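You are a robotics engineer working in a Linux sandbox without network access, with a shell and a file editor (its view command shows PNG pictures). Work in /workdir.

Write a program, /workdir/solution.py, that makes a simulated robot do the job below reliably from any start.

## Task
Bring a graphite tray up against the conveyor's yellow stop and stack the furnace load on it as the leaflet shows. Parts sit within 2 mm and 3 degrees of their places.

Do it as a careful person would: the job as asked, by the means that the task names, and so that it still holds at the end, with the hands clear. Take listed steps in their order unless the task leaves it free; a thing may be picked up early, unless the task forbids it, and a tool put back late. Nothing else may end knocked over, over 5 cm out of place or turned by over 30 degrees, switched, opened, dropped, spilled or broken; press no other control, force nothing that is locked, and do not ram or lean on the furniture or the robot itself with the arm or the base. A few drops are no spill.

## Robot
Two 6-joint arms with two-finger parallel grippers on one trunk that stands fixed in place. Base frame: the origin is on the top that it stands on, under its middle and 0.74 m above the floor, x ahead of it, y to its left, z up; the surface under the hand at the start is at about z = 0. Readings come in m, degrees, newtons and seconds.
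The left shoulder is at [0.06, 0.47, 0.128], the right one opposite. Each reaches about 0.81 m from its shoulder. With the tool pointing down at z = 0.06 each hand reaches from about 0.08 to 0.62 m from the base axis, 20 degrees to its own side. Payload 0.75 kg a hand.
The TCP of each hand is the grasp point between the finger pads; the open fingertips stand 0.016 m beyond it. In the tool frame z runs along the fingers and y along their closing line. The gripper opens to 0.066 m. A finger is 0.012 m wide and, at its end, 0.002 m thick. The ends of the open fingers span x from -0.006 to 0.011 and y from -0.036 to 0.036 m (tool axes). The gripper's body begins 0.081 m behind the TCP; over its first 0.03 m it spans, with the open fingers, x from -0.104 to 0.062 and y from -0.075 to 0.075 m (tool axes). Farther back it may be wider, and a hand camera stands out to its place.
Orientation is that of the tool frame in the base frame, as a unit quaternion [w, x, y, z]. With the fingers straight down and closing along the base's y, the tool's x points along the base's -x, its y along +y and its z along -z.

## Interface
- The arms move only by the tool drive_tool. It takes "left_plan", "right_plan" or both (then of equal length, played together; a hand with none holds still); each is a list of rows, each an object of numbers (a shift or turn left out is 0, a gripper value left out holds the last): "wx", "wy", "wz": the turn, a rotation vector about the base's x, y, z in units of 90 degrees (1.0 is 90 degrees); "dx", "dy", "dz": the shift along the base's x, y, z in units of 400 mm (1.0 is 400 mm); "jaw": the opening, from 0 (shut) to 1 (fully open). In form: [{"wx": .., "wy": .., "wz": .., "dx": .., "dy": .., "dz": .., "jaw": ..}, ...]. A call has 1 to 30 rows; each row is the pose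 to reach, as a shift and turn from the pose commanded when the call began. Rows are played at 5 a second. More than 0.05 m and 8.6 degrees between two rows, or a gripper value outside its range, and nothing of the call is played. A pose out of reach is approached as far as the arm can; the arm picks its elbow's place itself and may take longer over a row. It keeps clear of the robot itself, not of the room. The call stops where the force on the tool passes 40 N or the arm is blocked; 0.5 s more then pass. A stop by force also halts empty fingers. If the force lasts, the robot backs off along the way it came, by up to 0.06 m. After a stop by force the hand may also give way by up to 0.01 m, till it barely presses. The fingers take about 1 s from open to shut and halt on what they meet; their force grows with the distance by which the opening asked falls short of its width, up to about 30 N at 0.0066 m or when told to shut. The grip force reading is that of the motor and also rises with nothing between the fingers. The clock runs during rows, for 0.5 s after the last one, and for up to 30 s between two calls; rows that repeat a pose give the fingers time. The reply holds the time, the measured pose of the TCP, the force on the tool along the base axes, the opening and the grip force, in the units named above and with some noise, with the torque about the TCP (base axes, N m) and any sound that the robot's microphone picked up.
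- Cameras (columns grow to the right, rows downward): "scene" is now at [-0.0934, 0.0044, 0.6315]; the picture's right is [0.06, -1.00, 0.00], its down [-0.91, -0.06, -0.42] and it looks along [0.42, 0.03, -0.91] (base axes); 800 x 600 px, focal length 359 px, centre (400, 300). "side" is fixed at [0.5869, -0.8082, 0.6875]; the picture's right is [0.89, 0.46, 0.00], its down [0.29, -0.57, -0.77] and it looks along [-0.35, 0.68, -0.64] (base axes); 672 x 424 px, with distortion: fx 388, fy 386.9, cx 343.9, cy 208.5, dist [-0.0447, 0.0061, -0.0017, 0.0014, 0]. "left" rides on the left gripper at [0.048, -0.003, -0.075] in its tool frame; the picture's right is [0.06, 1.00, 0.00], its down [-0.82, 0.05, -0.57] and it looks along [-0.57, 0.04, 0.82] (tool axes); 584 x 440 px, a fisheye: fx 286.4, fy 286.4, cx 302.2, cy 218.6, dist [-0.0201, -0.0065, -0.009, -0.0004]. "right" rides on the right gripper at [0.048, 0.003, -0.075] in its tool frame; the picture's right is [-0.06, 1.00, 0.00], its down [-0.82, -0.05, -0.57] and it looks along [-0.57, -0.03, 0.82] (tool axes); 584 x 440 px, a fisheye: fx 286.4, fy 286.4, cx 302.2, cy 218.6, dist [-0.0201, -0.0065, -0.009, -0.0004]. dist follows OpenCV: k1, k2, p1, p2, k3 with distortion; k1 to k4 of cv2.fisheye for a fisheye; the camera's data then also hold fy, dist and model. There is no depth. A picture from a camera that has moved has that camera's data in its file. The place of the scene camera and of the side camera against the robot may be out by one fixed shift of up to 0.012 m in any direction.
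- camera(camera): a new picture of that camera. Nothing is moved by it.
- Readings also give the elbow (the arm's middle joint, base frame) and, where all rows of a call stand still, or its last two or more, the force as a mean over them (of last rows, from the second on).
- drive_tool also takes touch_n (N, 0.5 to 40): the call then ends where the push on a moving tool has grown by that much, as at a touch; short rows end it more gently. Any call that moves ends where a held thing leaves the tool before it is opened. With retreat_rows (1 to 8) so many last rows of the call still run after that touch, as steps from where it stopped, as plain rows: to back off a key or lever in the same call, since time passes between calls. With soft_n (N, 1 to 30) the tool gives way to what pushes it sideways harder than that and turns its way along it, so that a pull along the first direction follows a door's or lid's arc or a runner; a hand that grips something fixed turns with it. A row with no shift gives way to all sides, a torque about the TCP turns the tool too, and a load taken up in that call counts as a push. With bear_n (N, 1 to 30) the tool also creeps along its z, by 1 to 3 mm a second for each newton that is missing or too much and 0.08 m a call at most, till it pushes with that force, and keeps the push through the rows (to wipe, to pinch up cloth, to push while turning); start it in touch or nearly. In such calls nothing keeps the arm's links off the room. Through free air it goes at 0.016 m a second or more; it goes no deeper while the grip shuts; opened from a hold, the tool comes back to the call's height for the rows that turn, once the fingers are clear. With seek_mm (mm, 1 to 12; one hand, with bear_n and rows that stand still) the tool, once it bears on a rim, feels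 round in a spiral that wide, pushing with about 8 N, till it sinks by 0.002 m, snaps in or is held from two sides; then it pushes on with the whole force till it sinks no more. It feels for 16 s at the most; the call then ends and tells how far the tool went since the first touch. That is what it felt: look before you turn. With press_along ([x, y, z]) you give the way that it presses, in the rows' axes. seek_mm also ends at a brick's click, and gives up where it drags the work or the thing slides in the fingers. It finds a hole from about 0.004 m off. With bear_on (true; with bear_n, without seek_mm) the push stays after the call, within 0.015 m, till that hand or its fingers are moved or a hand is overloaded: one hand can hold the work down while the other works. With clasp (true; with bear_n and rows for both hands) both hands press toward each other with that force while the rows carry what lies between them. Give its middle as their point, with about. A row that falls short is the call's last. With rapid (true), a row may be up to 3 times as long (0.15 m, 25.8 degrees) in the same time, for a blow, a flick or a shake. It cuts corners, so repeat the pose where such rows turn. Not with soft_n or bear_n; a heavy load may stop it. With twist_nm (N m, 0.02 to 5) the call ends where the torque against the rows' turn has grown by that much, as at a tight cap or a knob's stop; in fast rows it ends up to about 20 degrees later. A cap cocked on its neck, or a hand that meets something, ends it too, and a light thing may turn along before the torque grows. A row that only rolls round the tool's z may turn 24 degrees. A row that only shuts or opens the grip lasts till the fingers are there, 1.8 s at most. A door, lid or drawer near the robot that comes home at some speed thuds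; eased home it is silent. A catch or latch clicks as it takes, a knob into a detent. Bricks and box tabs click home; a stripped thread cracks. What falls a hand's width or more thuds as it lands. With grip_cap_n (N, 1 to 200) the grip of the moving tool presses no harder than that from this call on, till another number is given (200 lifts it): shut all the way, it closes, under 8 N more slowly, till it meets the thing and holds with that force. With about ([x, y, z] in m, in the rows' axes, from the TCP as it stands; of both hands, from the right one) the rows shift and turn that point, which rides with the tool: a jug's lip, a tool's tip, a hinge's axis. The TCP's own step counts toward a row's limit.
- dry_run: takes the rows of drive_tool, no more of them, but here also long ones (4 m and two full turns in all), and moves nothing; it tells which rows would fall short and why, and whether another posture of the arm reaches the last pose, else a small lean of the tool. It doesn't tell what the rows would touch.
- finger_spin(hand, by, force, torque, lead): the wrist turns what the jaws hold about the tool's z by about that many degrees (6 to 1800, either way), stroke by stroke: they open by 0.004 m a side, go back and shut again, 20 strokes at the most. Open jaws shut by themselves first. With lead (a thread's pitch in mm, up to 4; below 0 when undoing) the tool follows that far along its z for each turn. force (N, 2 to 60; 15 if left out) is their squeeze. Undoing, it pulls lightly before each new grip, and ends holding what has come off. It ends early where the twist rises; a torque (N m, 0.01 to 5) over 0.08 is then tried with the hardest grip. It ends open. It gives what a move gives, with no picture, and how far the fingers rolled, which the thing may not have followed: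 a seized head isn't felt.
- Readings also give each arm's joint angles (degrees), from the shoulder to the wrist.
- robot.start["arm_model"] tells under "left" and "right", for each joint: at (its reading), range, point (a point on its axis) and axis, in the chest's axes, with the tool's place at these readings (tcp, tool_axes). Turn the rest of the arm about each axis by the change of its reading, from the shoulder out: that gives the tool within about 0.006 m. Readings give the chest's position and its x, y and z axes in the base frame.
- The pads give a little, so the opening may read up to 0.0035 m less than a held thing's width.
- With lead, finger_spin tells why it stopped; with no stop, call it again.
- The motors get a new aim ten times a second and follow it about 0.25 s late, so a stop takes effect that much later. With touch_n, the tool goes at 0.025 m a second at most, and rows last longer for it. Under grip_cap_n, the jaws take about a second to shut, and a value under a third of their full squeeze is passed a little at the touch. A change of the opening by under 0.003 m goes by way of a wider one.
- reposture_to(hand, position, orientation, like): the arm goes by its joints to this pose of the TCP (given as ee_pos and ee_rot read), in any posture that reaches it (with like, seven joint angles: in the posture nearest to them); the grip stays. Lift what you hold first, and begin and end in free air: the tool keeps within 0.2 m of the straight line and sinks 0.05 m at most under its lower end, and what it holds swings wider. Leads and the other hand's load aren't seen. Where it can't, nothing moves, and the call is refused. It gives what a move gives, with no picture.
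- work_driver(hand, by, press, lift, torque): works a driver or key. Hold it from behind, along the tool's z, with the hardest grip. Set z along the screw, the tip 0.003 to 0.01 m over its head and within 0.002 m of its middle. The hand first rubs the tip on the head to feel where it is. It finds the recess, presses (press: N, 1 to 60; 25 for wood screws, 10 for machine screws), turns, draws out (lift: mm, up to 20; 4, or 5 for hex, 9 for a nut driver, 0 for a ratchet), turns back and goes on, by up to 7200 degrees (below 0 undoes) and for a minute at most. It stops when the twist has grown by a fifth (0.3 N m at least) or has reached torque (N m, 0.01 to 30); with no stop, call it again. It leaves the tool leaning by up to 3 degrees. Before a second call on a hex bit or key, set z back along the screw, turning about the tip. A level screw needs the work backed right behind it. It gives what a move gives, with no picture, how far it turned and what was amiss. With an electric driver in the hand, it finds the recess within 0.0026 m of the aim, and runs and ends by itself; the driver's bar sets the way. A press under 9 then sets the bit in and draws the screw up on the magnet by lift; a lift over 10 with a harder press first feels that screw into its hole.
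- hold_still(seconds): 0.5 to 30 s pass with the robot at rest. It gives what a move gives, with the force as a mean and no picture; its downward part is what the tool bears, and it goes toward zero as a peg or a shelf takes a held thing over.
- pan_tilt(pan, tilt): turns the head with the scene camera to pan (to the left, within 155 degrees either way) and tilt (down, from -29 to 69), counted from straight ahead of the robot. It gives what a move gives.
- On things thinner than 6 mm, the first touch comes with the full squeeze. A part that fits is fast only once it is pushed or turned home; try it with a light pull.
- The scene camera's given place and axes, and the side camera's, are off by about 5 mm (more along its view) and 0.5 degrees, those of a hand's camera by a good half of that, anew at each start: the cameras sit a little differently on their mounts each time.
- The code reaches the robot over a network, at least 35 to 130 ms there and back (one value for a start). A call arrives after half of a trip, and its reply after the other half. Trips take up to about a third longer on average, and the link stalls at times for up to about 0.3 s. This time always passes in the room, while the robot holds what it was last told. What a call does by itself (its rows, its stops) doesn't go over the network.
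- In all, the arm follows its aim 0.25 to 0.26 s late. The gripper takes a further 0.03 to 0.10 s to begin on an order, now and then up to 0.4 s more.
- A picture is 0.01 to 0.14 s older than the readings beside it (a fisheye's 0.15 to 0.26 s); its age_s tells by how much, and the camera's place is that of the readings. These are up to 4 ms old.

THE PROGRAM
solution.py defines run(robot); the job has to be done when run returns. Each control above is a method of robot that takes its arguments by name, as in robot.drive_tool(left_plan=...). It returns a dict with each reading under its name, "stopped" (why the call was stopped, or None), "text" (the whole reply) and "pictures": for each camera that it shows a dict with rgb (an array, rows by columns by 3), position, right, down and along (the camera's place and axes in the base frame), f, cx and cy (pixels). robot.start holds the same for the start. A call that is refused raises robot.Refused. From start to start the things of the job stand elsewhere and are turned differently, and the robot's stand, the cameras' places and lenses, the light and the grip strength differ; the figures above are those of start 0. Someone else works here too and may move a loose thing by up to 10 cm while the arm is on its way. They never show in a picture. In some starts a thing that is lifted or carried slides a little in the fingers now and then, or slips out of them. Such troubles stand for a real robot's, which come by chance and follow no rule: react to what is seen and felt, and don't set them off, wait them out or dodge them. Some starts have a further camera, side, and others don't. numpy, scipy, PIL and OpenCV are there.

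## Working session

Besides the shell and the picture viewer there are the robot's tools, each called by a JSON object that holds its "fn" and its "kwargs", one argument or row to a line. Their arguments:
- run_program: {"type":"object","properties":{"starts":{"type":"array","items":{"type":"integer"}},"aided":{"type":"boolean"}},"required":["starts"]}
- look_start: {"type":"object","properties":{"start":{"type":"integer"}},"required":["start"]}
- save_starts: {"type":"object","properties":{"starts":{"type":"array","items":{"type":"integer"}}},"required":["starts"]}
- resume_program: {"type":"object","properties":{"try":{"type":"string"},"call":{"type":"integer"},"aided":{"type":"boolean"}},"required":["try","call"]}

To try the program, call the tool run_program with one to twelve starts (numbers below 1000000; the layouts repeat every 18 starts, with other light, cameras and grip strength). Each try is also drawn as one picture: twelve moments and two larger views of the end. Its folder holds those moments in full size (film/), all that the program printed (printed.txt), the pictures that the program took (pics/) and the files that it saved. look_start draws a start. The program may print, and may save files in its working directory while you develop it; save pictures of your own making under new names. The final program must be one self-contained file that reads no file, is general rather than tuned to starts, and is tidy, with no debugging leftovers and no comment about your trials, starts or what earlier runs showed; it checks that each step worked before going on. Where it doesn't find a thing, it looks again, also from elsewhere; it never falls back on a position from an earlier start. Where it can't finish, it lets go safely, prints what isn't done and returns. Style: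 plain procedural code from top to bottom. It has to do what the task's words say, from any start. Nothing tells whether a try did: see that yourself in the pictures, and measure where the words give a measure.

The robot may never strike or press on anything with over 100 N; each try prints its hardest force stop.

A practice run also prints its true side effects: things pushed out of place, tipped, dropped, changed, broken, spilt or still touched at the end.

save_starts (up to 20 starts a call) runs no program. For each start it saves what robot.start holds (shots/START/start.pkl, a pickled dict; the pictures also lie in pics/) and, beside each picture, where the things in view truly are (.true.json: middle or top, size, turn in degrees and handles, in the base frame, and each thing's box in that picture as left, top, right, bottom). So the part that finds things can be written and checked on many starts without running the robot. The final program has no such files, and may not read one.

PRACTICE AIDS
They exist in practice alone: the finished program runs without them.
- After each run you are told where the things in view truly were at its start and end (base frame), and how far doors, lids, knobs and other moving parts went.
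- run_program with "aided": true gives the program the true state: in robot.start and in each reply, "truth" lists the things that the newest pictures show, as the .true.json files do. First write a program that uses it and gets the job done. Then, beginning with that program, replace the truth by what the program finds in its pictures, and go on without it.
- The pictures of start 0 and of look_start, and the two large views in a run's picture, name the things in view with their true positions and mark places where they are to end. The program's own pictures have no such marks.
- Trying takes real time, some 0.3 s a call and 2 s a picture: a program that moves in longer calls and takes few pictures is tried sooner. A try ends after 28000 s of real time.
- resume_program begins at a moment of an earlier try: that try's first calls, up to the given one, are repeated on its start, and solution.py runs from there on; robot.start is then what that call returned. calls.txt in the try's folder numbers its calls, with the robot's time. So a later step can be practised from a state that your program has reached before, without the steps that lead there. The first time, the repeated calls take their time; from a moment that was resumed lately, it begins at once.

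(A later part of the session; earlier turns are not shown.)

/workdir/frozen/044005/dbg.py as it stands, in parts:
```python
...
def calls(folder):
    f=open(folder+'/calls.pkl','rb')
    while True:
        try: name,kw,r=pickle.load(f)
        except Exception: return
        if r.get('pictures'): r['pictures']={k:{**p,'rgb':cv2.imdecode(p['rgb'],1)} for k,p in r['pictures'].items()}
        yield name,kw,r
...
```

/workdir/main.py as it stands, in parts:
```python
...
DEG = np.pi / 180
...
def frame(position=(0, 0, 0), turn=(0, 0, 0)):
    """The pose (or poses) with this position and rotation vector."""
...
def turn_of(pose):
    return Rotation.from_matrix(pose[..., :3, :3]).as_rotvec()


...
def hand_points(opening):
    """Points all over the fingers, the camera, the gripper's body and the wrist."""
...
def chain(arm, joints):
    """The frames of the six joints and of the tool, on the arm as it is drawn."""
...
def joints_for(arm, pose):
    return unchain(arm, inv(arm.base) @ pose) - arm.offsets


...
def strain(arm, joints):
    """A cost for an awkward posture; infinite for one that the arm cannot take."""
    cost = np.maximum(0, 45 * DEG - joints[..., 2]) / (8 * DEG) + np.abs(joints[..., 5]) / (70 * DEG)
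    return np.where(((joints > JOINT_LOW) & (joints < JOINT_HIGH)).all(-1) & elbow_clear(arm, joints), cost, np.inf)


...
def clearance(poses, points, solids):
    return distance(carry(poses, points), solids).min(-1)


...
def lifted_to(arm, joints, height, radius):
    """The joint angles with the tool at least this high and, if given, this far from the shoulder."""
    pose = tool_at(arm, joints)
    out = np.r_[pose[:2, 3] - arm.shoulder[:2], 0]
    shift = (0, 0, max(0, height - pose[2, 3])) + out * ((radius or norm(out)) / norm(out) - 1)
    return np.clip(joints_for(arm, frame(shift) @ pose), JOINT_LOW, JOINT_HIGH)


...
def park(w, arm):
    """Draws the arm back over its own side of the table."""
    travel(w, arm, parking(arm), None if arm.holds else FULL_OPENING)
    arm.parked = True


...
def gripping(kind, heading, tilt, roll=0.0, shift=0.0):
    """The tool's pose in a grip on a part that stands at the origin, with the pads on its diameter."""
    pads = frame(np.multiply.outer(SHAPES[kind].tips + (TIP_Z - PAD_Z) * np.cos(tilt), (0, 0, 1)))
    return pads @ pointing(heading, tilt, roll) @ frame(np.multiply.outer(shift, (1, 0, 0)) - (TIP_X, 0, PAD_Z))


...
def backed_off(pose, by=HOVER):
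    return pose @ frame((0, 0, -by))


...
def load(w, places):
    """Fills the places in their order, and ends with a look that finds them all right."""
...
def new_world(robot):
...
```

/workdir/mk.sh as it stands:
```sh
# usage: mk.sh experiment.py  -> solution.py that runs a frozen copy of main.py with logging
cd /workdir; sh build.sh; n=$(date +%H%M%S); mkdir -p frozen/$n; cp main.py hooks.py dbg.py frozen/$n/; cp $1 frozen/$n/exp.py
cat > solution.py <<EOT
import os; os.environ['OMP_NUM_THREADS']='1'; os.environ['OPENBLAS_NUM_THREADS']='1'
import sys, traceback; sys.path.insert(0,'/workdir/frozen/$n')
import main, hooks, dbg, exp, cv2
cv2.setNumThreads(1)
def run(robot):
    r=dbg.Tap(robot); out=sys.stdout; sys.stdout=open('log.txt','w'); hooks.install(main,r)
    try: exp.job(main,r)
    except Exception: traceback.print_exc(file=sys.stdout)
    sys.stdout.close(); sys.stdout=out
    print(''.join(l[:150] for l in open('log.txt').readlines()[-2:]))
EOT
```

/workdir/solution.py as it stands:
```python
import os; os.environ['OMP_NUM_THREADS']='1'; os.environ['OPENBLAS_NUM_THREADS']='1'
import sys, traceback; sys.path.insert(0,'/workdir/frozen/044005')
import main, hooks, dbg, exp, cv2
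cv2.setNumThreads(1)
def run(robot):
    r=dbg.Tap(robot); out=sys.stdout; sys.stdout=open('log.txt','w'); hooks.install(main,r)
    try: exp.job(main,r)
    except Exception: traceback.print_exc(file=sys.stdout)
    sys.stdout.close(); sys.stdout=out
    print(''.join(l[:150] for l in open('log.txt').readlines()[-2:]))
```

```bash
cd /workdir; n=$(grep -n "did not get" runs/020_start1008/log.txt | head -1 | cut -d: -f1); sed -n "$((n-16)),$((n+30))p" runs/020_start1008/log.txt | cut -c1-230; grep -h Setback runs/020_start100[469]/log.txt | cut -c1-150
```

```text
[488 982s] photo right True off [-0.5  1.2  0.2] [0.8  0.   0.91] [ 80   0 190] {1: (([ -0.5 , 125.17,  90.74]), ([0.32, 0.31, 0.14]))}
[488 982s] inhand True [ 3.09  0.01 25.66] [-3.77  0.23] grasp [ 3.09  0.01 24.76]
[495 1002s] settle 7 miss [-0.32  0.33  0.26] bias [-0.08 -0.8  -0.72  0.05  0.29 -0.02]
[496 1004s] LOWERED bush [-0.96 -0.33  0.83] lean [0.45 0.36] tool 3 F [-5.7, -8.9, 6.8]
[497 1004s] photo right True off [-0.9  0.2  0.3] [0.66 0.   0.88] [ 62   0 185] {1: (([ -0.97, 123.6 ,  90.83]), ([0.19, 0.32, 0.11]))}
[497 1004s] inhand True [ 2.69 -0.17 25.54] [-2.26  0.63] grasp [ 3.09  0.01 24.76]
[501 1009s] photo right True off [-0.7 -0.2  0.3] [0.81 0.75 0.87] [ 90  76 229] {1: (([ -0.6 , 123.35,  90.88]), ([0.22, 0.29, 0.08]))}
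[501 1009s]   sight bush [ 48. -58.] pic 501 sight 1.00 match 0.84 lean 0.9  ([347, -28, 99], 0, -70.0)
[501 1009s] PICK right bush(139,-364,11 lean 0 to 52) ([133, -360, 11], 0, 28.0)
[502 1014s] travel right [ 145.21 -352.65   74.74] q [  54. -107.  136.    6.   71.   -1.] miss [-0.46 -0.62 -0.47 -0.18  0.24 -0.36]
[503 1014s] photo right False off  [0.   0.78] [ 0 76] {}
[503 1014s] parts 16 b
[505 1020s] settle 1 miss [-0.33  0.42  0.79] bias [ 0.1  -0.25 -0.42  0.13  0.1   0.15]
[506 1020s] photo right False off  [0.   0.81] [ 0 76] {}
[506 1020s]   last look 1.00 0.86 [ 0.23  0.23 -0.41]
[507 1022s]   descent goal q [  53.1 -104.8  145.1    6.2   54.7   -1.7] miss [-0.22 -2.51 -1.88  0.2   4.66 -0.29] [ 0.15  0.28 14.58] bias [ 0.1  -0.25 -0.42  0.13  0.1   0.15] F [0.0, 0.9, 2.7] 
Setback: the right hand did not get to its grip.
[508 1025s] RECOVERED 16
[508 1025s] PICK right bush(140,-361,11 lean 0 to -167) ([133, -360, 11], 0, 28.0)
[509 1028s] travel right [ 144.55 -353.26   75.6 ] q [  53. -112.  138.    6.   68.   -2.] miss [-0.21 -1.04 -2.32  0.35  3.49 -0.34]
[510 1028s] photo right False off  [0.   0.79] [ 0 76] {}
[510 1028s] parts 16 b
[513 1035s] settle 2 miss [ 0.03 -0.7   1.46] bias [-0.22  1.65  1.51 -0.06 -3.64  0.15]
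[514 1035s] photo right False off  [0.   0.82] [ 0 76] {}
[514 1035s]   last look 1.00 0.87 [0.13 0.14 0.8 ]
[515 1038s]   descent goal q [  53.  -105.   145.5    6.2   54.5   -1.7] miss [-0.17 -3.27 -2.25 -0.21  5.68 -0.09] [ 1.08 -0.3  18.07] bias [-0.22  1.65  1.51 -0.06 -3.64  0.15] F [0.7, 0.1, 3.2] 
Setback: the right hand did not get to its grip.
[516 1041s] RECOVERED 16
[516 1041s] PICK right bush(140,-361,9 lean 0 to 62) ([133, -360, 11], 0, 28.0)
[517 1043s] travel right [ 143.66 -354.82   74.36] q [  53. -112.  139.    6.   68.   -2.] miss [-0.11 -0.91 -2.94  0.09  4.12 -0.87]
[518 1043s] photo right False off  [0.  0.8] [ 0 76] {}
[518 1043s] parts 16 b
[521 1049s] settle 2 miss [-5.51 -6.55  9.38] bias [-0.74  4.    4.   -0.08 -4.    0.22]
[522 1050s]   descent goal q [  53.1 -104.6  145.2    6.2   54.3   -1.7] miss [-0.31 -6.77 -5.23  0.34 14.29 -0.26] [-4.11 -5.31 41.64] bias [-0.74  4.    4.   -0.08 -4.    0.22] F [0.3, -0.1, 1.3] 
Setback: the right hand did not get to its grip.
[523 1053s] RECOVERED 16
[523 1053s] PICK right bush(140,-361,9 lean 0 to 60) ([133, -360, 11], 0, 28.0)
[524 1056s] travel right [ 144.53 -353.29   74.24] q [  53. -112.  138.    6.   68.   -2.] miss [-0.05 -0.37 -7.19  1.06 10.58 -0.4 ]
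[525 1056s] photo right False off  [0.99 0.8 ] [ 1 76] {}
[525 1056s] parts 16 b
[526 1058s] travel right [ 143.81 -354.96   75.4 ] q [  53. -112.  139.    6.   68.   -2.] miss [-0.26 -1.21 -6.98  0.36  9.88 -0.27]
[527 1058s] photo right False off  [0.98 0.8 ] [ 8 76] {}
[527 1058s] parts 16 b
[528 1061s] travel right [ 144.21 -354.97   75.03] q [  53. -112.  139.    6.   68.   -2.] miss [ 0.58 -0.64 -6.62  0.21 10.3  -0.05]
[529 1061s] photo right False off  [0.  0.8] [ 0 76] {}
[529 1061s] parts 16 b
[530 1063s] travel right [ 144.41 -353.27   74.55] q [  53. -112.  138.    6.   68.   -2.] miss [-0.52 -0.7  -6.66  0.08 10.33 -0.32]
Setback: the ring cannot be set down as it is held.
Setback: the ring is no longer where it was.
Setback: the right arm was stopped (stopped in row 19 (right hand): the held thing left the tool; the commanded pose is now the measured one).
Setback: the right arm was stopped (stopped in row 10 (right hand): the held thing left the tool; the commanded pose is now the measured one).
Setback: the bush is no longer where it was.
Setback: the bush is no longer where it was.
```

```bash
cd /workdir; python3 - <<'E'
import dbg
for i,(n,k,r) in enumerate(dbg.calls('runs/020_start1008')):
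    if i in (505,507,515): print(i,n,r['text'][:900],'\n')
    if i>515: break
E
python3 - <<'E'
import pickle,glob,re,collections
C=collections.Counter(); ex={}
for run in sorted(glob.glob('/workdir/runs/0[12][0678]_start*/calls.pkl')):
    f=open(run,'rb'); i=-1
    while True:
        try: n,k,r=pickle.load(f)
        except Exception: break
        i+=1
        if n!='drive_tool': continue
        t=r['text'].split('\n')[0]
        key=re.sub(r'-?\d+\.?\d*','#',t)[:160]
        C[key]+=1; ex.setdefault(key,[]).append((run[14:27],i))
for k,v in C.most_common(25): print(v,k,ex[k][:4])
E
```

```text
505 drive_tool t: 1019.7
left_ee_pos: [0.3266, 0.4724, 0.2242]
left_ee_rot: [-0.013, 0.051, 0.999, -0.003]
left_ft_force: [0.0, -0.2, 0.0]
left_moment: [0.01, -0.03, 0.01]
left_grip_width: 0.0655
left_finger_force: 0.0
left_joint angles: [-0.7, -16.5, 0.0, 108.1, 0.2, 89.9, -6.5]
left_elbow: [0.0309, 0.4691, 0.4339]
right_ee_pos: [0.1261, -0.348, 0.0658]
right_ee_rot: [-0.058, -0.437, 0.897, 0.026]
right_ft_force: [0.6, 0.2, 3.9]
right_moment: [-0.13, 0.05, 0.06]
right_grip_width: 0.031
right_finger_force: 0.1
right_joint angles: [53.4, -31.5, 0.0, 151.7, 6.3, 64.5, -1.6]
right_elbow: [-0.003, -0.5558, 0.4143]
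right joints allow a turn about the tool's z of: [10.0, -60.0]
chest position: [-0.0001, 0.0, 0.128]
chest axes: [[1.0, 0.0, 0.0], [0.0, 1.0, 0.0], [0.0, 0.0, 1.0]] 

507 drive_tool t: 1022.2
left_ee_pos: [0.3266, 0.4724, 0.2242]
left_ee_rot: [-0.013, 0.051, 0.999, -0.003]
left_ft_force: [0.3, -0.3, 0.2]
left_moment: [-0.01, 0.01, -0.02]
left_grip_width: 0.0655
left_finger_force: 0.0
left_joint angles: [-0.7, -16.5, 0.0, 108.1, 0.2, 89.9, -6.5]
left_elbow: [0.0309, 0.4691, 0.4339]
right_ee_pos: [0.1258, -0.3511, 0.0463]
right_ee_rot: [-0.061, -0.432, 0.9, 0.023]
right_ft_force: [0.0, 0.9, 2.7]
right_moment: [-0.12, 0.05, 0.07]
right_grip_width: 0.031
right_finger_force: 0.0
right_joint angles: [53.0, -28.6, 0.0, 154.5, 6.4, 59.3, -1.9]
right_elbow: [0.0052, -0.5436, 0.4216]
right hand out of reach, approached as far as the arm can: row 6 (row 6: the arm would meet the robot's body; short by 0.004 m and 0.0 degrees)
right joints allow a turn about the tool's z of: [0.0, -40.0]
chest position: [-0.0001, 0.0, 0.128]
chest axes: [[1.0, 0.0, 0.0], [0.0, 1.0, 0.0], [0.0,  

515 drive_tool t: 1037.8
left_ee_pos: [0.3266, 0.4724, 0.2242]
left_ee_rot: [-0.013, 0.051, 0.999, -0.003]
left_ft_force: [0.6, 0.4, -0.2]
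left_moment: [0.02, 0.03, -0.03]
left_grip_width: 0.0655
left_finger_force: 0.0
left_joint angles: [-0.7, -16.5, 0.0, 108.1, 0.2, 89.9, -6.5]
left_elbow: [0.0309, 0.4691, 0.4339]
right_ee_pos: [0.1256, -0.3532, 0.0484]
right_ee_rot: [-0.059, -0.433, 0.899, 0.021]
right_ft_force: [0.7, 0.1, 3.2]
right_moment: [-0.06, 0.09, -0.02]
right_grip_width: 0.0358
right_finger_force: 0.0
right_joint angles: [52.8, -29.6, 0.0, 154.5, 6.0, 60.2, -1.8]
right_elbow: [0.001, -0.5456, 0.4152]
right hand out of reach, approached as far as the arm can: row 6 (row 6: the arm would meet the robot's body; short by 0.006 m and 0.0 degrees)
right joints allow a turn about the tool's z of: [0.0, -40.0]
chest position: [-0.0001, 0.0, 0.128]
chest axes: [[1.0, 0.0, 0.0], [0.0, 1.0, 0.0], [0.0 

11164 t: # [('010_start1/ca', 2), ('010_start1/ca', 4), ('010_start1/ca', 6), ('010_start1/ca', 8)]
```

```bash
cd /workdir; cat > tmp/reach.py <<'E'
import pickle,glob,re,collections,sys
C=collections.Counter(); ex={}
for run in sorted(sum((glob.glob(f'/workdir/runs/{r}_start*/calls.pkl') for r in sys.argv[1:]),[])):
    f=open(run,'rb'); i=-1
    while True:
        try: n,k,r=pickle.load(f)
        except Exception: break
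        i+=1
        if n!='drive_tool': continue
        for t in r['text'].split('\n'):
            if re.match(r'^(t|left_|right_|chest|head)',t) or 'allow a turn' in t or 'truth' in t: continue
            key=re.sub(r'-?\d+\.?\d*','#',t)[:170]
            h='left' if 'left_plan' in k else 'right'
            C[key]+=1; ex.setdefault(key,[]).append((run[14:].split('/')[0],i,r[h+'_joint angles'],r[h+'_ee_pos']))
            if 'reach' in t and '-keys' in sys.argv: print({k:v for k,v in r.items() if k not in ('text','pictures','truth')}); sys.argv.remove('-keys')
for k,v in C.most_common(25):
    print(v,k); 
    if 'reach' in k:
        seen=set()
        for e in ex[k]:
            if e[0] not in seen and len(seen)<8: seen.add(e[0]); print('     ',e)
E
python3 tmp/reach.py 016 017 018 020 -keys; grep -n "dry_run" -r exp*.py tmp/*.py | head -5
```

```text
{'stopped': None, 't': 452.8, 'left_ee_pos': [0.3343, 0.466, 0.2263], 'left_ee_rot': [0.003, 0.005, 1.0, -0.017], 'left_ft_force': [-0.3, 1.0, 0.2], 'left_moment': [-0.01, 0.03, -0.02], 'left_grip_width': 0.0662, 'left_finger_force': 0.0, 'left_joint angles': [-0.5, -16.2, 0.0, 107.5, 2.0, 88.5, -1.3], 'left_elbow': [0.0308, 0.4707, 0.4342], 'right_ee_pos': [0.0714, -0.3334, 0.0284], 'right_ee_rot': [-0.014, -0.696, 0.718, -0.006], 'right_ft_force': [-0.2, -0.1, 3.9], 'right_moment': [-0.15, -0.01, 0.0], 'right_grip_width': 0.0455, 'right_finger_force': 0.0, 'right_joint angles': [84.6, -27.8, 0.0, 157.8, 0.6, 51.6, -4.0], 'right_elbow': [0.0508, -0.5604, 0.4201], 'right hand out of reach, approached as far as the arm can': "row 2 (row 2: the arm would meet the robot's body; short by 0.003 m and 1.0 degrees)", "right joints allow a turn about the tool's z of": [10.0, 0.0], 'chest position': [-0.0, 0.0001, 0.1279], 'chest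 axes': [[1.0, 0.0, 0.0], [0.0, 1.0, 0.0], [0.0, 0.0, 1.0]]}
8 right hand out of reach, approached as far as the arm can: row # (row #: the arm would meet the robot's body; short by # m and # degrees)
      ('017_start47', 210, [84.6, -27.8, 0.0, 157.8, 0.6, 51.6, -4.0], [0.0714, -0.3334, 0.0284])
      ('018_start54', 531, [53.9, -21.9, 0.0, 152.8, 5.6, 59.2, -0.3], [0.126, -0.3508, 0.036])
      ('020_start1008', 507, [53.0, -28.6, 0.0, 154.5, 6.4, 59.3, -1.9], [0.1258, -0.3511, 0.0463])
5 stopped in row # (right hand): the held thing left the tool; the commanded pose is now the measured one
1 stopped in row # (left hand): the held thing left the tool; the commanded pose is now the measured one
1 heard: thud
```

```bash
cd /workdir; cat > exp5.py <<'E'
import numpy as np,pickle
def job(M,robot):
    w=M.new_world(robot); rng=np.random.default_rng(1); out=[]; DEG=M.DEG
    for arm in w.arms: M.park(w,arm)
    pts=M.hand_points(0.04)
    for arm,centre,count in ((w.arms[1],w.arms[1].shoulder,420),(w.arms[1],np.zeros(3),160),(w.arms[0],np.zeros(3),160)):
        n=0
        while n<count:
            a,r=rng.uniform(-100,130)*DEG,rng.uniform(0.06,0.26)
            p=np.r_[centre[:2]+r*np.array([np.cos(a),np.sin(a)]),rng.choice([0,0,0.05])]
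            pose=M.frame(p)@M.gripping('bush',rng.uniform(0,360)*DEG,rng.uniform(-20,30)*DEG,rng.choice([-10,0,10])*DEG)
            q=M.joints_for(arm,pose); q2=M.joints_for(arm,M.backed_off(pose))
            if np.isinf(M.strain(arm,q)) or np.isinf(M.strain(arm,q2)): continue
            c=M.clearance(pose,pts,w.fixtures)
            if not -0.003<c<0.05 and not (c>0 and q[2]>148*DEG): continue
            q1=M.lifted_to(arm,q2,0.2,0.32)
            path=np.vstack([np.linspace(arm.joints,q1,9)[1:],np.linspace(q1,q2,4)[1:],[(q+q2)/2,q]])
            rows=[]
            for P in M.chain(arm,path)[-1]:
                v=np.r_[(P[:3,3]-arm.aim[:3,3])/0.4,M.turn_of(P@M.inv(arm.aim))/(90*DEG)]
                rows.append(dict(zip(("dx","dy","dz","wx","wy","wz"),v.tolist())))
            try: t=robot.dry_run(**{arm.name+'_plan':rows})['text']
            except robot.Refused as e: t='REFUSED '+str(e)
            out.append((arm.index,pose,q,c,t)); n+=1
    pickle.dump(out,open('dry.pkl','wb')); print('done',len(out))
E
sh mk.sh exp5.py
```

```text
(no output)
```

{"fn": "run_program", "kwargs": {
  "starts": [0],
  "aided": true
}}

```text
start 0: the program ran to its end; ended at 67 s after 744 calls; force stops 0; side effects: none; picture: runs/021_start0/film.png
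truly, at the start (base frame, m): pocketed graphite tray middle [0.3, 0.115, 0.06], turned -89.0 degrees; pocketed graphite tray middle [0.3, 0.398, 0.06], turned -91.0 degrees; thick iron ring middle [0.259, -0.205, 0.007], turned -65.0 degrees; flanged iron bush middle [0.482, -0.214, 0.011], turned -36.0 degrees; thick iron ring middle [0.132, -0.152, 0.007], turned 174.0 degrees; flanged iron bush middle [0.133, -0.36, 0.011], turned 28.0 degrees; thick iron ring middle [0.241, -0.386, 0.007], turned -3.0 degrees; flanged iron bush middle [0.524, -0.361, 0.011], turned 65.0 degrees; thick iron ring middle [0.382, -0.226, 0.007], turned 37.0 degrees; flanged iron bush middle [0.475, -0.48, 0.011], turned -104.0 degrees; thick iron ring middle [0.411, -0.164, 0.007], turned 154.0 degrees; flanged iron bush middle [0.156, -0.229, 0.011], turned -54.0 degrees; thick iron ring middle [0.374, -0.313, 0.007], turned 77.0 degrees; flanged iron bush middle [0.434, -0.37, 0.011], turned -7.0 degrees; ceramic post middle [0.318, -0.312, 0.02], turned -16.0 degrees; ceramic post middle [0.318, -0.37, 0.02], turned -54.0 degrees
truly, at the end (base frame, m): pocketed graphite tray middle [0.3, 0.115, 0.06], turned -89.0 degrees; pocketed graphite tray middle [0.3, 0.398, 0.06], turned -91.0 degrees; thick iron ring middle [0.259, -0.205, 0.007], turned -65.0 degrees; flanged iron bush middle [0.482, -0.214, 0.011], turned -36.0 degrees; thick iron ring middle [0.132, -0.152, 0.007], turned 174.0 degrees; flanged iron bush middle [0.133, -0.36, 0.011], turned 28.0 degrees; thick iron ring middle [0.241, -0.386, 0.007], turned -3.0 degrees; flanged iron bush middle [0.524, -0.361, 0.011], turned 65.0 degrees; thick iron ring middle [0.382, -0.226, 0.007], turned 37.0 degrees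; flanged iron bush middle [0.475, -0.48, 0.011], turned -104.0 degrees; thick iron ring middle [0.411, -0.164, 0.007], turned 154.0 degrees; flanged iron bush middle [0.156, -0.229, 0.011], turned -54.0 degrees; thick iron ring middle [0.374, -0.313, 0.007], turned 77.0 degrees; flanged iron bush middle [0.434, -0.37, 0.011], turned -7.0 degrees; ceramic post middle [0.318, -0.312, 0.02], turned -16.0 degrees; ceramic post middle [0.318, -0.37, 0.02], turned -54.0 degrees
[4 9s] travel right [ 340.  -469.9  220. ] q [  0. -94.  96.   0.  87.   0.] miss [-0.14  0.55  0.29 -0.    0.19 -0.14]
done 740
```

```bash
cd /workdir; python3 - <<'E'
import pickle,re,collections,numpy as np,main as M
np.set_printoptions(suppress=True,precision=1,linewidth=200)
D=pickle.load(open('runs/021_start0/dry.pkl','rb'))
C=collections.Counter(re.sub(r'-?\d+\.?\d*','#',d[4].split('\n')[0] if 0 else d[4][:230]) for d in D)
for k,v in C.most_common(8): print(v,repr(k))
ok=np.array(['short by' not in d[4] for d in D]); c=np.array([d[3] for d in D])*1000
for name,s in (('base',slice(0,420)),('mastR',slice(420,580)),('mastL',slice(580,740))):
    print(name,[(lo,int(((c[s]>=lo)&(c[s]<lo+5)).sum()),int((~ok[s]&(c[s]>=lo)&(c[s]<lo+5)).sum())) for lo in range(-5,60,5)])
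E
```

```text
556 'every row is in reach'
35 'right hand would fall short: row #, #, #, #, #, # (row #: joint # at its end (# is at the shoulder); short by # m and # degrees; another posture of the arm reaches the last pose)'
31 'right hand would fall short: row #, #, #, #, #, #, # (row #: joint # at its end (# is at the shoulder); short by # m and # degrees; another posture of the arm reaches the last pose)'
23 'right hand would fall short: row #, #, #, #, #, #, #, # (row #: joint # at its end (# is at the shoulder); short by # m and # degrees; another posture of the arm reaches the last pose)'
12 'left hand would fall short: row #, #, #, #, #, #, # (row #: joint # at its end (# is at the shoulder); short by # m and # degrees; another posture of the arm reaches the last pose)'
8 "right hand would fall short: row # (row #: the arm would meet the robot's body; short by # m and # degrees; no clear posture reaches the last pose from here; it does with the tool turned by [#, #, #] degrees about"
8 'left hand would fall short: row #, #, #, #, #, # (row #: joint # at its end (# is at the shoulder); short by # m and # degrees; another posture of the arm reaches the last pose)'
7 "right hand would fall short: row #, #, # (row #: the arm would meet the robot's body; short by # m and # degrees; no clear posture reaches the last pose from here)"
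base [(-5, 21, 11), (0, 43, 24), (5, 45, 25), (10, 29, 4), (15, 48, 16), (20, 38, 10), (25, 38, 3), (30, 34, 6), (35, 50, 6), (40, 38, 3), (45, 36, 4), (50, 0, 0), (55, 0, 0)]
mastR [(-5, 9, 1), (0, 23, 8), (5, 14, 7), (10, 13, 3), (15, 15, 2), (20, 8, 2), (25, 11, 5), (30, 16, 3), (35, 19, 5), (40, 14, 2), (45, 18, 6), (50, 0, 0), (55, 0, 0)]
mastL [(-5, 13, 2), (0, 13, 2), (5, 14, 2), (10, 10, 4), (15, 21, 4), (20, 14, 2), (25, 20, 1), (30, 9, 2), (35, 14, 2), (40, 17, 2), (45, 15, 5), (50, 0, 0), (55, 0, 0)]
```

```bash
cd /workdir; ls; wc -l src/*.py main.py; cat build.sh mk.sh; cat src/a_base.py
```

```text
__pycache__
build.sh
dbg.py
devlib.py
ed.py
exp1.py
exp2.py
exp3.py
exp4.py
exp5.py
expfull.py
frozen
geo.py
hooks.py
kin.py
main.py
mk.sh
mont.py
pics
replay.py
runs
shots
solution.py
src
start0
tmp
vis.py
   377 src/a_base.py
   298 src/b_arm.py
   728 src/c_see.py
   708 src/d_job.py
  2111 main.py
  4222 total
cd /workdir; cat src/a_base.py src/b_arm.py src/c_see.py src/d_job.py > main.py
# usage: mk.sh experiment.py  -> solution.py that runs a frozen copy of main.py with logging
cd /workdir; sh build.sh; n=$(date +%H%M%S); mkdir -p frozen/$n; cp main.py hooks.py dbg.py frozen/$n/; cp $1 frozen/$n/exp.py
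cat > solution.py <<EOT
import os; os.environ['OMP_NUM_THREADS']='1'; os.environ['OPENBLAS_NUM_THREADS']='1'
import sys, traceback; sys.path.insert(0,'/workdir/frozen/$n')
import main, hooks, dbg, exp, cv2
cv2.setNumThreads(1)
def run(robot):
    r=dbg.Tap(robot); out=sys.stdout; sys.stdout=open('log.txt','w'); hooks.install(main,r)
    try: exp.job(main,r)
    except Exception: traceback.print_exc(file=sys.stdout)
    sys.stdout.close(); sys.stdout=out
    print(''.join(l[:150] for l in open('log.txt').readlines()[-2:]))
EOT
"""Brings a graphite tray up against the conveyor's stop and stacks the furnace load on it.

The load, as the leaflet shows it: six rings in the tray's pockets, four posts in its corner
seats, the second tray on the posts, and six bushes in that tray's pockets.

Both arms are calibrated against the conveyor from their own pictures. Things are located by
fitting models of their edges to those pictures, and every grip and path is checked against a
model of the room. Lengths are in metres and angles in radians; a pose is a 4 x 4 matrix.
"""
from itertools import product
from types import SimpleNamespace as Record

import cv2
import numpy as np
from numpy.linalg import inv, norm
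from scipy.spatial import ConvexHull
from scipy.spatial.transform import Rotation

MM = 0.001
DEG = np.pi / 180

# The conveyor. Origin: on the table under the middle of the stop's inner face; y along the belt.
BELT_TOP, BELT_END = 46 * MM, 637 * MM
RAIL_IN, RAIL_OUT, RAIL_TOP, RAIL_START = 88.7 * MM, 105.8 * MM, 55.3 * MM, -29.4 * MM
STOP_HALF, STOP_BACK, STOP_TOP = 88.1 * MM, -23.7 * MM, 67.4 * MM

# A tray. Origin: the middle of its top face; y along its length.
TRAY_X, TRAY_Y, TRAY_THICK = 85 * MM, 122.5 * MM, 7 * MM
HANDLE_X, HANDLE_Y, HANDLE_TOP = 6.6 * MM, 34.5 * MM, 19.2 * MM
POCKETS = [(x * MM, y * MM) for y in (58, 0, -58) for x in (48, -48)]
SEATS = [(x * MM, y * MM) for y in (104, -104) for x in (66, -66)]
POCKET_RADIUS, SEAT_RADIUS, HOLE_RADIUS, RECESS = 15.75 * MM, 10.6 * MM, 5.7 * MM, 3 * MM

# The parts. Origin: the middle of the bottom face. `steps` are (radius, bottom, top); `rims` and
# `bore` are the (radius, height) at which the rounded edges show; `tips` is the height of the
# fingertips in a grip, and `width` the size that they grip. Between the fingers, blur makes a part
# look nearer by `looms`. It rights itself from a lean of `rights`; a fallen one rests at one of
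# the leans `falls` and is gripped at the height `waist`.
SHAPES = {
    "ring": Record(count=6, steps=MM * np.array([(15, 0, 14)]), tips=6.7 * MM, width=30 * MM,
                   looms=1.4 * MM, rights=41 * DEG, falls=[90 * DEG], waist=7 * MM,
                   rims=MM * np.array([(14.83, 1.2), (14.75, 12.85)]),
                   bore=MM * np.array([(9.1, 0.5), (9, 13.5)])),
    "post": Record(count=4, steps=MM * np.array([(10, 0, 33), (5, 33, 40)]), tips=19 * MM, width=20 * MM,
                   looms=0.5 * MM, rights=21 * DEG, falls=[90 * DEG], waist=20 * MM,
                   rims=MM * np.array([(9.9, 0.3), (9.96, 32.7), (4.9, 33.2), (4.85, 37.7), (2.3, 39.8)]),
                   bore=[]),
    "bush": Record(count=6, steps=MM * np.array([(15, 0, 5), (10, 5, 22)]), tips=10.5 * MM, width=20 * MM,
                   looms=0.9 * MM, rights=41 * DEG, falls=[106 * DEG, 180 * DEG], waist=15 * MM,
                   rims=MM * np.array([(14.85, 1.2), (14.8, 4.2), (10.1, 5.3), (9.63, 21)]),
                   bore=MM * np.array([(6, 0.5), (6, 21.5)])),
}
TALLEST_PART, STOREY, STACK_TOP = 41 * MM, 37 * MM, 115 * MM

# The height of a post's pin, and the least by which a tray that is caught on one stays too high.
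PIN, ON_A_PIN = 7 * MM, 4.5 * MM

# The leaflet, a card that leans back. Origin: the middle of its bottom edge; y along that edge.
CARD_HALF, CARD_TOP, CARD_LEAN = 210 * MM, 262 * MM, 0.55

# The hand and the arm. Joints: swing, shoulder, elbow, forearm roll, wrist pitch, tool roll.
FULL_OPENING, TIP_X, TIP_Z, PAD_Z = 66 * MM, 2 * MM, 16 * MM, 12 * MM
JOINT_AXES = (2, 1, 1, 0, 1, 0)
JOINT_LOW = DEG * np.array([-150, -178, 18, -120, 15, -168])
JOINT_HIGH = DEG * np.array([150, -11, 163, 120, 121, 168])
JOINT_SLACK = DEG * np.array([0.2, 0.55, 0.35, 0.15, 0.2, 0.15])
JOINT_PLAY = DEG * np.array([0.1, 0.1, 0.1, 0.3, 0.3, 0.3])
JOINT_LEAD = DEG * np.array([1.0, 1.4, 1.8, 1.5, 1.8, 1.5])
TILTS = DEG * np.arange(-20, 31, 5)
HOVER = 50 * MM

# The bench stands in a corner: no part of an arm goes farther ahead or to the left than this.
LIMIT_AHEAD, LIMIT_LEFT = 0.72, 0.585

GREY, YELLOW, GREEN, BLUE, UNSEEN = range(5)
MOST_SETBACKS = 25
RANDOM = np.random.default_rng(0)


class Setback(Exception):
    """A step that did not work out."""


# ---------------------------------------------------------------- poses and solids

def frame(position=(0, 0, 0), turn=(0, 0, 0)):
    """The pose (or poses) with this position and rotation vector."""
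    position, turn = np.broadcast_arrays(np.asarray(position, float), np.asarray(turn, float))
    pose = np.zeros(position.shape[:-1] + (4, 4))
    pose[..., :3, :3] = Rotation.from_rotvec(turn.reshape(-1, 3).copy()).as_matrix().reshape(turn.shape + (3,))
    pose[..., :3, 3] = position
    pose[..., 3, 3] = 1
    return pose


def twist(six):
    return frame(six[..., :3], six[..., 3:])


def planar(three):
    return twist(three @ np.eye(6)[[0, 1, 5]])


def spin(axis, angle):
    return frame(turn=np.multiply.outer(angle, np.eye(3)[axis]))


def turn_of(pose):
    return Rotation.from_matrix(pose[..., :3, :3]).as_rotvec()


def lean_of(pose):
    return np.arccos(np.clip(pose[2, 2], -1, 1))


def carry(pose, points):
    """The points, given in the pose's own frame, in its parent frame."""
    points = np.asarray(points, float)
    if points.ndim == 1:
        return pose[..., :3, :3] @ points + pose[..., :3, 3]
    return points @ np.swapaxes(pose[..., :3, :3], -1, -2) + pose[..., None, :3, 3]


def raised(pose, height):
    return frame((0, 0, height)) @ pose


def box(x0, x1, y0, y1, z0, z1):
    """A solid is a list of planes, each with its outward normal."""
    return np.array([[-1, 0, 0, x0], [1, 0, 0, -x1], [0, -1, 0, y0], [0, 1, 0, -y1], [0, 0, -1, z0], [0, 0, 1, -z1]], float)


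def drum(radius, z0, z1, sides=12):
    a = np.arange(sides) * 2 * np.pi / sides
    return np.vstack([np.c_[np.cos(a), np.sin(a), 0 * a, 0 * a - radius], [0, 0, -1, z0], [0, 0, 1, -z1]])


def hull(points):
    return np.unique(np.round(ConvexHull(points).equations, 7), axis=0)


def placed(pose, solids):
    back = inv(pose)
    return [solid @ back for solid in solids]


def distance(points, solids):
    """A lower bound on each point's distance from the nearest solid; negative inside."""
    flat = np.asarray(points, np.float32).reshape(-1, 3).T
    least = np.full(flat.shape[1], 1, np.float32)
    for solid in solids:
        solid = solid.astype(np.float32)
        least = np.minimum(least, (solid[:, :3] @ flat + solid[:, 3:]).max(0))
    return least.reshape(np.shape(points)[:-1])


def cast(eye, directions, solids, grow=0.0):
    """For each ray from the eye: how many of its lengths to the first solid, and which that is."""
    depth, which = np.full(len(directions), np.inf), np.full(len(directions), -1)
    for index, solid in enumerate(solids):
        height = (solid[:, :3] @ eye + solid[:, 3] - grow)[:, None]
        rate = solid[:, :3] @ directions.T + 1e-15
        meets = -height / rate
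        enter = np.where(rate < 0, meets, 0).max(0)
        first = (enter < np.where(rate > 0, meets, np.inf).min(0)) & (enter < depth)
        depth[first], which[first] = enter[first], index
    return depth, which


def hidden(eye, points, solids, grow=0.0):
    return cast(eye, points - eye, solids, grow)[0] < 1


def grid(*axes):
    return np.stack(np.meshgrid(*axes, indexing="ij"), -1).reshape(-1, len(axes)).astype(float)


def hoop(radius, z, count):
    a = np.arange(count) * 2 * np.pi / count
    return np.c_[radius * np.cos(a), radius * np.sin(a), 0 * a + z]


# ---------------------------------------------------------------- models of the things

def line(a, b, count):
    """An edge is a list of short pieces: start, end, whether it is a dark line, and its weight."""
    points = np.linspace(a, b, count + 1)
    return np.c_[points[:-1], points[1:], np.zeros(count), np.ones(count)]


def circle(centre, radius, count=40, dark=False):
    points = hoop(radius / np.cos(np.pi / count), 0, count) + centre
    return np.c_[points, np.roll(points, -1, 0), np.full(count, dark), np.ones(count)]


def rectangle(x0, x1, y0, y1, z, counts):
    corners = [(x0, y0, z), (x1, y0, z), (x1, y1, z), (x0, y1, z)]
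    return np.vstack([line(corners[i], corners[(i + 1) % 4], counts[i % 2]) for i in range(4)])


def middles(edges):
    return (edges[:, :3] + edges[:, 3:6]) / 2


def weighted(edges, weight):
    return np.c_[edges[:, :7], edges[:, 7] * weight]


def facing(edges, eye):
    """For an anticlockwise outline: the sine of the angle at which its outer wall is seen."""
    outward, view = np.cross(edges[:, 3:6] - edges[:, :3], (0, 0, 1)), eye - middles(edges)
    return (outward * view).sum(1) / norm(outward, axis=1) / norm(view, axis=1)


def wall_angle(edges, eye, height):
    """The angle that the outer wall of this height takes up at the eye."""
    return facing(edges, eye) * height / norm(eye - middles(edges), axis=1)


def conveyor_edges(eye, trays_at=()):
    """The stop's foot shows only while no tray lies near it."""
    foot = line((TRAY_X, 0, BELT_TOP), (-TRAY_X, 0, BELT_TOP), 50)
    return np.vstack([rectangle(-RAIL_OUT, -RAIL_IN, RAIL_START, BELT_END, RAIL_TOP, (4, 150)),
                      rectangle(RAIL_IN, RAIL_OUT, RAIL_START, BELT_END, RAIL_TOP, (4, 150)),
                      rectangle(-STOP_HALF, STOP_HALF, STOP_BACK, 0, STOP_TOP, (50, 6)),
                      weighted(foot, (facing(foot, eye) > 0.05) * all(y > TRAY_Y + 12 * MM for y in trays_at))])


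def conveyor_solids():
    """The stop, the two rails, the belt and the motor."""
    return [box(-STOP_HALF, STOP_HALF, STOP_BACK, 0, 0, STOP_TOP),
            box(-RAIL_OUT, -RAIL_IN, RAIL_START, BELT_END, 0, RAIL_TOP),
            box(RAIL_IN, RAIL_OUT, RAIL_START, BELT_END, 0, RAIL_TOP),
            box(-RAIL_IN, RAIL_IN, 0, BELT_END, 0, BELT_TOP),
            box(RAIL_OUT, 0.16, 0.45, BELT_END, 0, 0.06)]


def tray_edges(eye, aloft=False):
    """A wall too thin to be resolved shows as one dark line, a thicker one as two edges. The long
    sides count only when the tray is aloft, for on the belt they run too near the rails."""
    thin, edges = 0.6 * DEG, []
    for (x, y), radius in [(xy, POCKET_RADIUS) for xy in POCKETS] + [(xy, SEAT_RADIUS) for xy in SEATS]:
        middle = circle((x, y, -RECESS / 2), radius, dark=True)
        wall = -wall_angle(middle, eye, RECESS) / thin
        edges += [weighted(middle, (wall > 0.1) & (wall < 1)),
                  weighted(circle((x, y, 0), radius), (wall >= 1) + 0.3 * (wall < -0.1)),
                  weighted(circle((x, y, -RECESS), radius), wall >= 1)]
    for x, y in SEATS:
        if norm(eye[:2] - (x, y)) < eye[2]:
            top = circle((x, y, -RECESS), HOLE_RADIUS, 24)
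            edges += [weighted(top, facing(top, eye) > 0.15),
                      weighted(circle((x, y, -TRAY_THICK), HOLE_RADIUS, 24), facing(top, eye) < -0.2)]
    top, foot = (rectangle(-TRAY_X, TRAY_X, -TRAY_Y, TRAY_Y, z, (54, 70)) for z in (0, -TRAY_THICK))
    wall, counts = wall_angle(top, eye, TRAY_THICK) / thin, aloft | (np.abs(middles(top)[:, 0]) < 0.08)
    edges += [weighted(top, counts & ((wall < 0) | (wall > 1))), weighted(foot, counts & (wall > 1))]
    top, foot = (rectangle(-HANDLE_X, HANDLE_X, -HANDLE_Y, HANDLE_Y, z, (4, 20)) for z in (HANDLE_TOP, 0))
    seen = facing(top, eye)
    return np.vstack(edges + [weighted(top, (seen > 0.1) + 0.3 * (seen < 0)), weighted(foot, seen > 0.1)])


def tray_solids():
    return [box(-TRAY_X, TRAY_X, -TRAY_Y, TRAY_Y, -TRAY_THICK, -RECESS),
            box(-HANDLE_X, HANDLE_X, -HANDLE_Y, HANDLE_Y, 0, HANDLE_TOP)]


def part_edges(kind, eye):
    """The rims and the outline of a part's walls, as far as the part itself does not hide them."""
    shape = SHAPES[kind]
    edges = [circle((0, 0, z), radius, int(radius / 0.35 / MM)) for radius, z in [*shape.rims, *shape.bore]]
    if kind == "post":
        edges[3] = weighted(edges[3], facing(edges[3], eye) < -0.15)
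    for low, high in zip(shape.rims, shape.rims[1:]):
        if high[1] - low[1] > 4 * MM and norm(eye[:2]) > low[0]:
            for side in (-1, 1):
                a = np.arctan2(eye[1], eye[0]) + side * np.arccos(low[0] / norm(eye[:2]))
                ends = [(r * np.cos(a), r * np.sin(a), z) for r, z in (low, high)]
                edges.append(line(*ends, int((high[1] - low[1]) / 2 / MM)))
    edges = np.vstack(edges)
    toward = eye - middles(edges)
    way = middles(edges)[:, None] + (toward / norm(toward, axis=1, keepdims=True))[:, None] * np.arange(1, 45)[:, None] * MM
    radius = np.hypot(way[..., 0], way[..., 1])
    within = radius < np.interp(way[..., 2], *shape.rims.T[::-1], 0, 0) - 0.25 * MM
    hollow = radius < shape.bore[0, 0] + 0.25 * MM if len(shape.bore) else False
    return edges[(edges[:, 7] > 0) & ~(within > hollow).any(1)]


def part_solids(kind):
    return [drum(*step) for step in SHAPES[kind].steps]


def card_solid():
    card = hull([(x, y, z) for x, z in ((0, 0), (CARD_LEAN * CARD_TOP, CARD_TOP), (0.2, 0)) for y in (-CARD_HALF, CARD_HALF)])
    return card - (0, 0, 0, 5 * MM)


def finger_corners(opening, side, back):
    """The four corners of a finger's section, this far back from its tip."""
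    front, rear = 5.8 * MM + 0.19 * back, -2.4 * MM - 0.36 * back
    inner, outer = opening / 2 + 0.1 * back, opening / 2 + 2 * MM + 0.43 * back
    return np.array([(x, side * y, TIP_Z - back) for x in (front, rear) for y in (inner, outer)])


def knuckle_corners(opening, side):
    outline = ((-28, -55), (-24, -40), (18, -38), (25, -41), (28, -49), (25, -57), (17, -80), (-20, -85))
    return np.array([(x * MM, side * (opening / 2 + y * MM), z * MM) for x, z in outline for y in (6, 28)])


def finger_edges(opening):
    edges = []
    for side in (-1, 1):
        tip, root = finger_corners(opening, side, 0), finger_corners(opening, side, 25 * MM)
        edges += [line(tip[0], tip[2], 8), line(tip[1], root[1], 16), line(tip[2], root[2], 16)]
    return np.vstack(edges)


def finger_solids(opening):
    fingers = [np.vstack([finger_corners(opening, side, back) for back in (0, 56 * MM)]) for side in (-1, 1)]
    knuckles = [knuckle_corners(opening, side) for side in (-1, 1)]
    return [hull(points) for points in fingers + knuckles] + [box(-0.104, 0.02, -0.075, 0.075, -0.12, -0.075)]


def hand_points(opening):
    """Points all over the fingers, the camera, the gripper's body and the wrist."""
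    fingers = [finger_corners(opening, side, back) for side in (-1, 1) for back in np.arange(0, 56, 5) * MM]
    knuckles = [knuckle_corners(opening, side) for side in (-1, 1)]
    camera = grid((0.033, 0.064), (-0.016, 0.016), (-0.09, -0.062))
    under = grid(np.linspace(-0.104, 0.062, 11), np.linspace(-0.075, 0.075, 10), [-0.081])
    upper = grid((-0.11, -0.02, 0.062), (-0.075, 0, 0.075), [-0.14])
    return np.vstack(fingers + knuckles + [camera, under, upper, hoop(0.05, -0.19, 8), hoop(0.05, -0.24, 8)])


def thing_points(kind):
    if kind == "tray":
        return middles(rectangle(-TRAY_X, TRAY_X, -TRAY_Y, TRAY_Y, -TRAY_THICK, (12, 16)))
    return np.vstack([hoop(radius, z, 12) for radius, bottom, top in SHAPES[kind].steps for z in (bottom, top)])


def half_way(kind):
    return np.array([0, 0, SHAPES[kind].steps[-1, 2] / 2])


def centre_of(part):
    return carry(part.pose, half_way(part.kind))


def fallen(part):
    return lean_of(part.pose) > 25 * DEG


def resting(kind, heading, lean):
    """A part's pose with its middle above the origin and its lowest point level with it."""
    pose = spin(2, heading) @ spin(1, lean) @ frame(-half_way(kind))
    return raised(pose, -carry(pose, thing_points(kind))[:, 2].min())


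def thing_solids(thing):
    return placed(thing.pose, tray_solids() if thing.kind == "tray" else part_solids(thing.kind))


def room_solids(w):
    """What stands fixed: the conveyor, the leaflet, the walls, and the robot's own mast and feet."""
    return placed(w.conveyor, conveyor_solids()) + placed(w.card, [card_solid()]) + w.fixtures


def along_belt(w, pose):
    return carry(inv(w.conveyor), pose[:3, 3])[1]


def load_of(w, tray):
    return [part for part in w.parts if part.place and part.place.tray is tray]


def obstacles(w, *but):
    things = [thing for thing in w.trays + w.parts if not thing.held and not any(thing is other for other in but)]
    return room_solids(w) + [solid for thing in things for solid in thing_solids(thing)] + w.reserved
```

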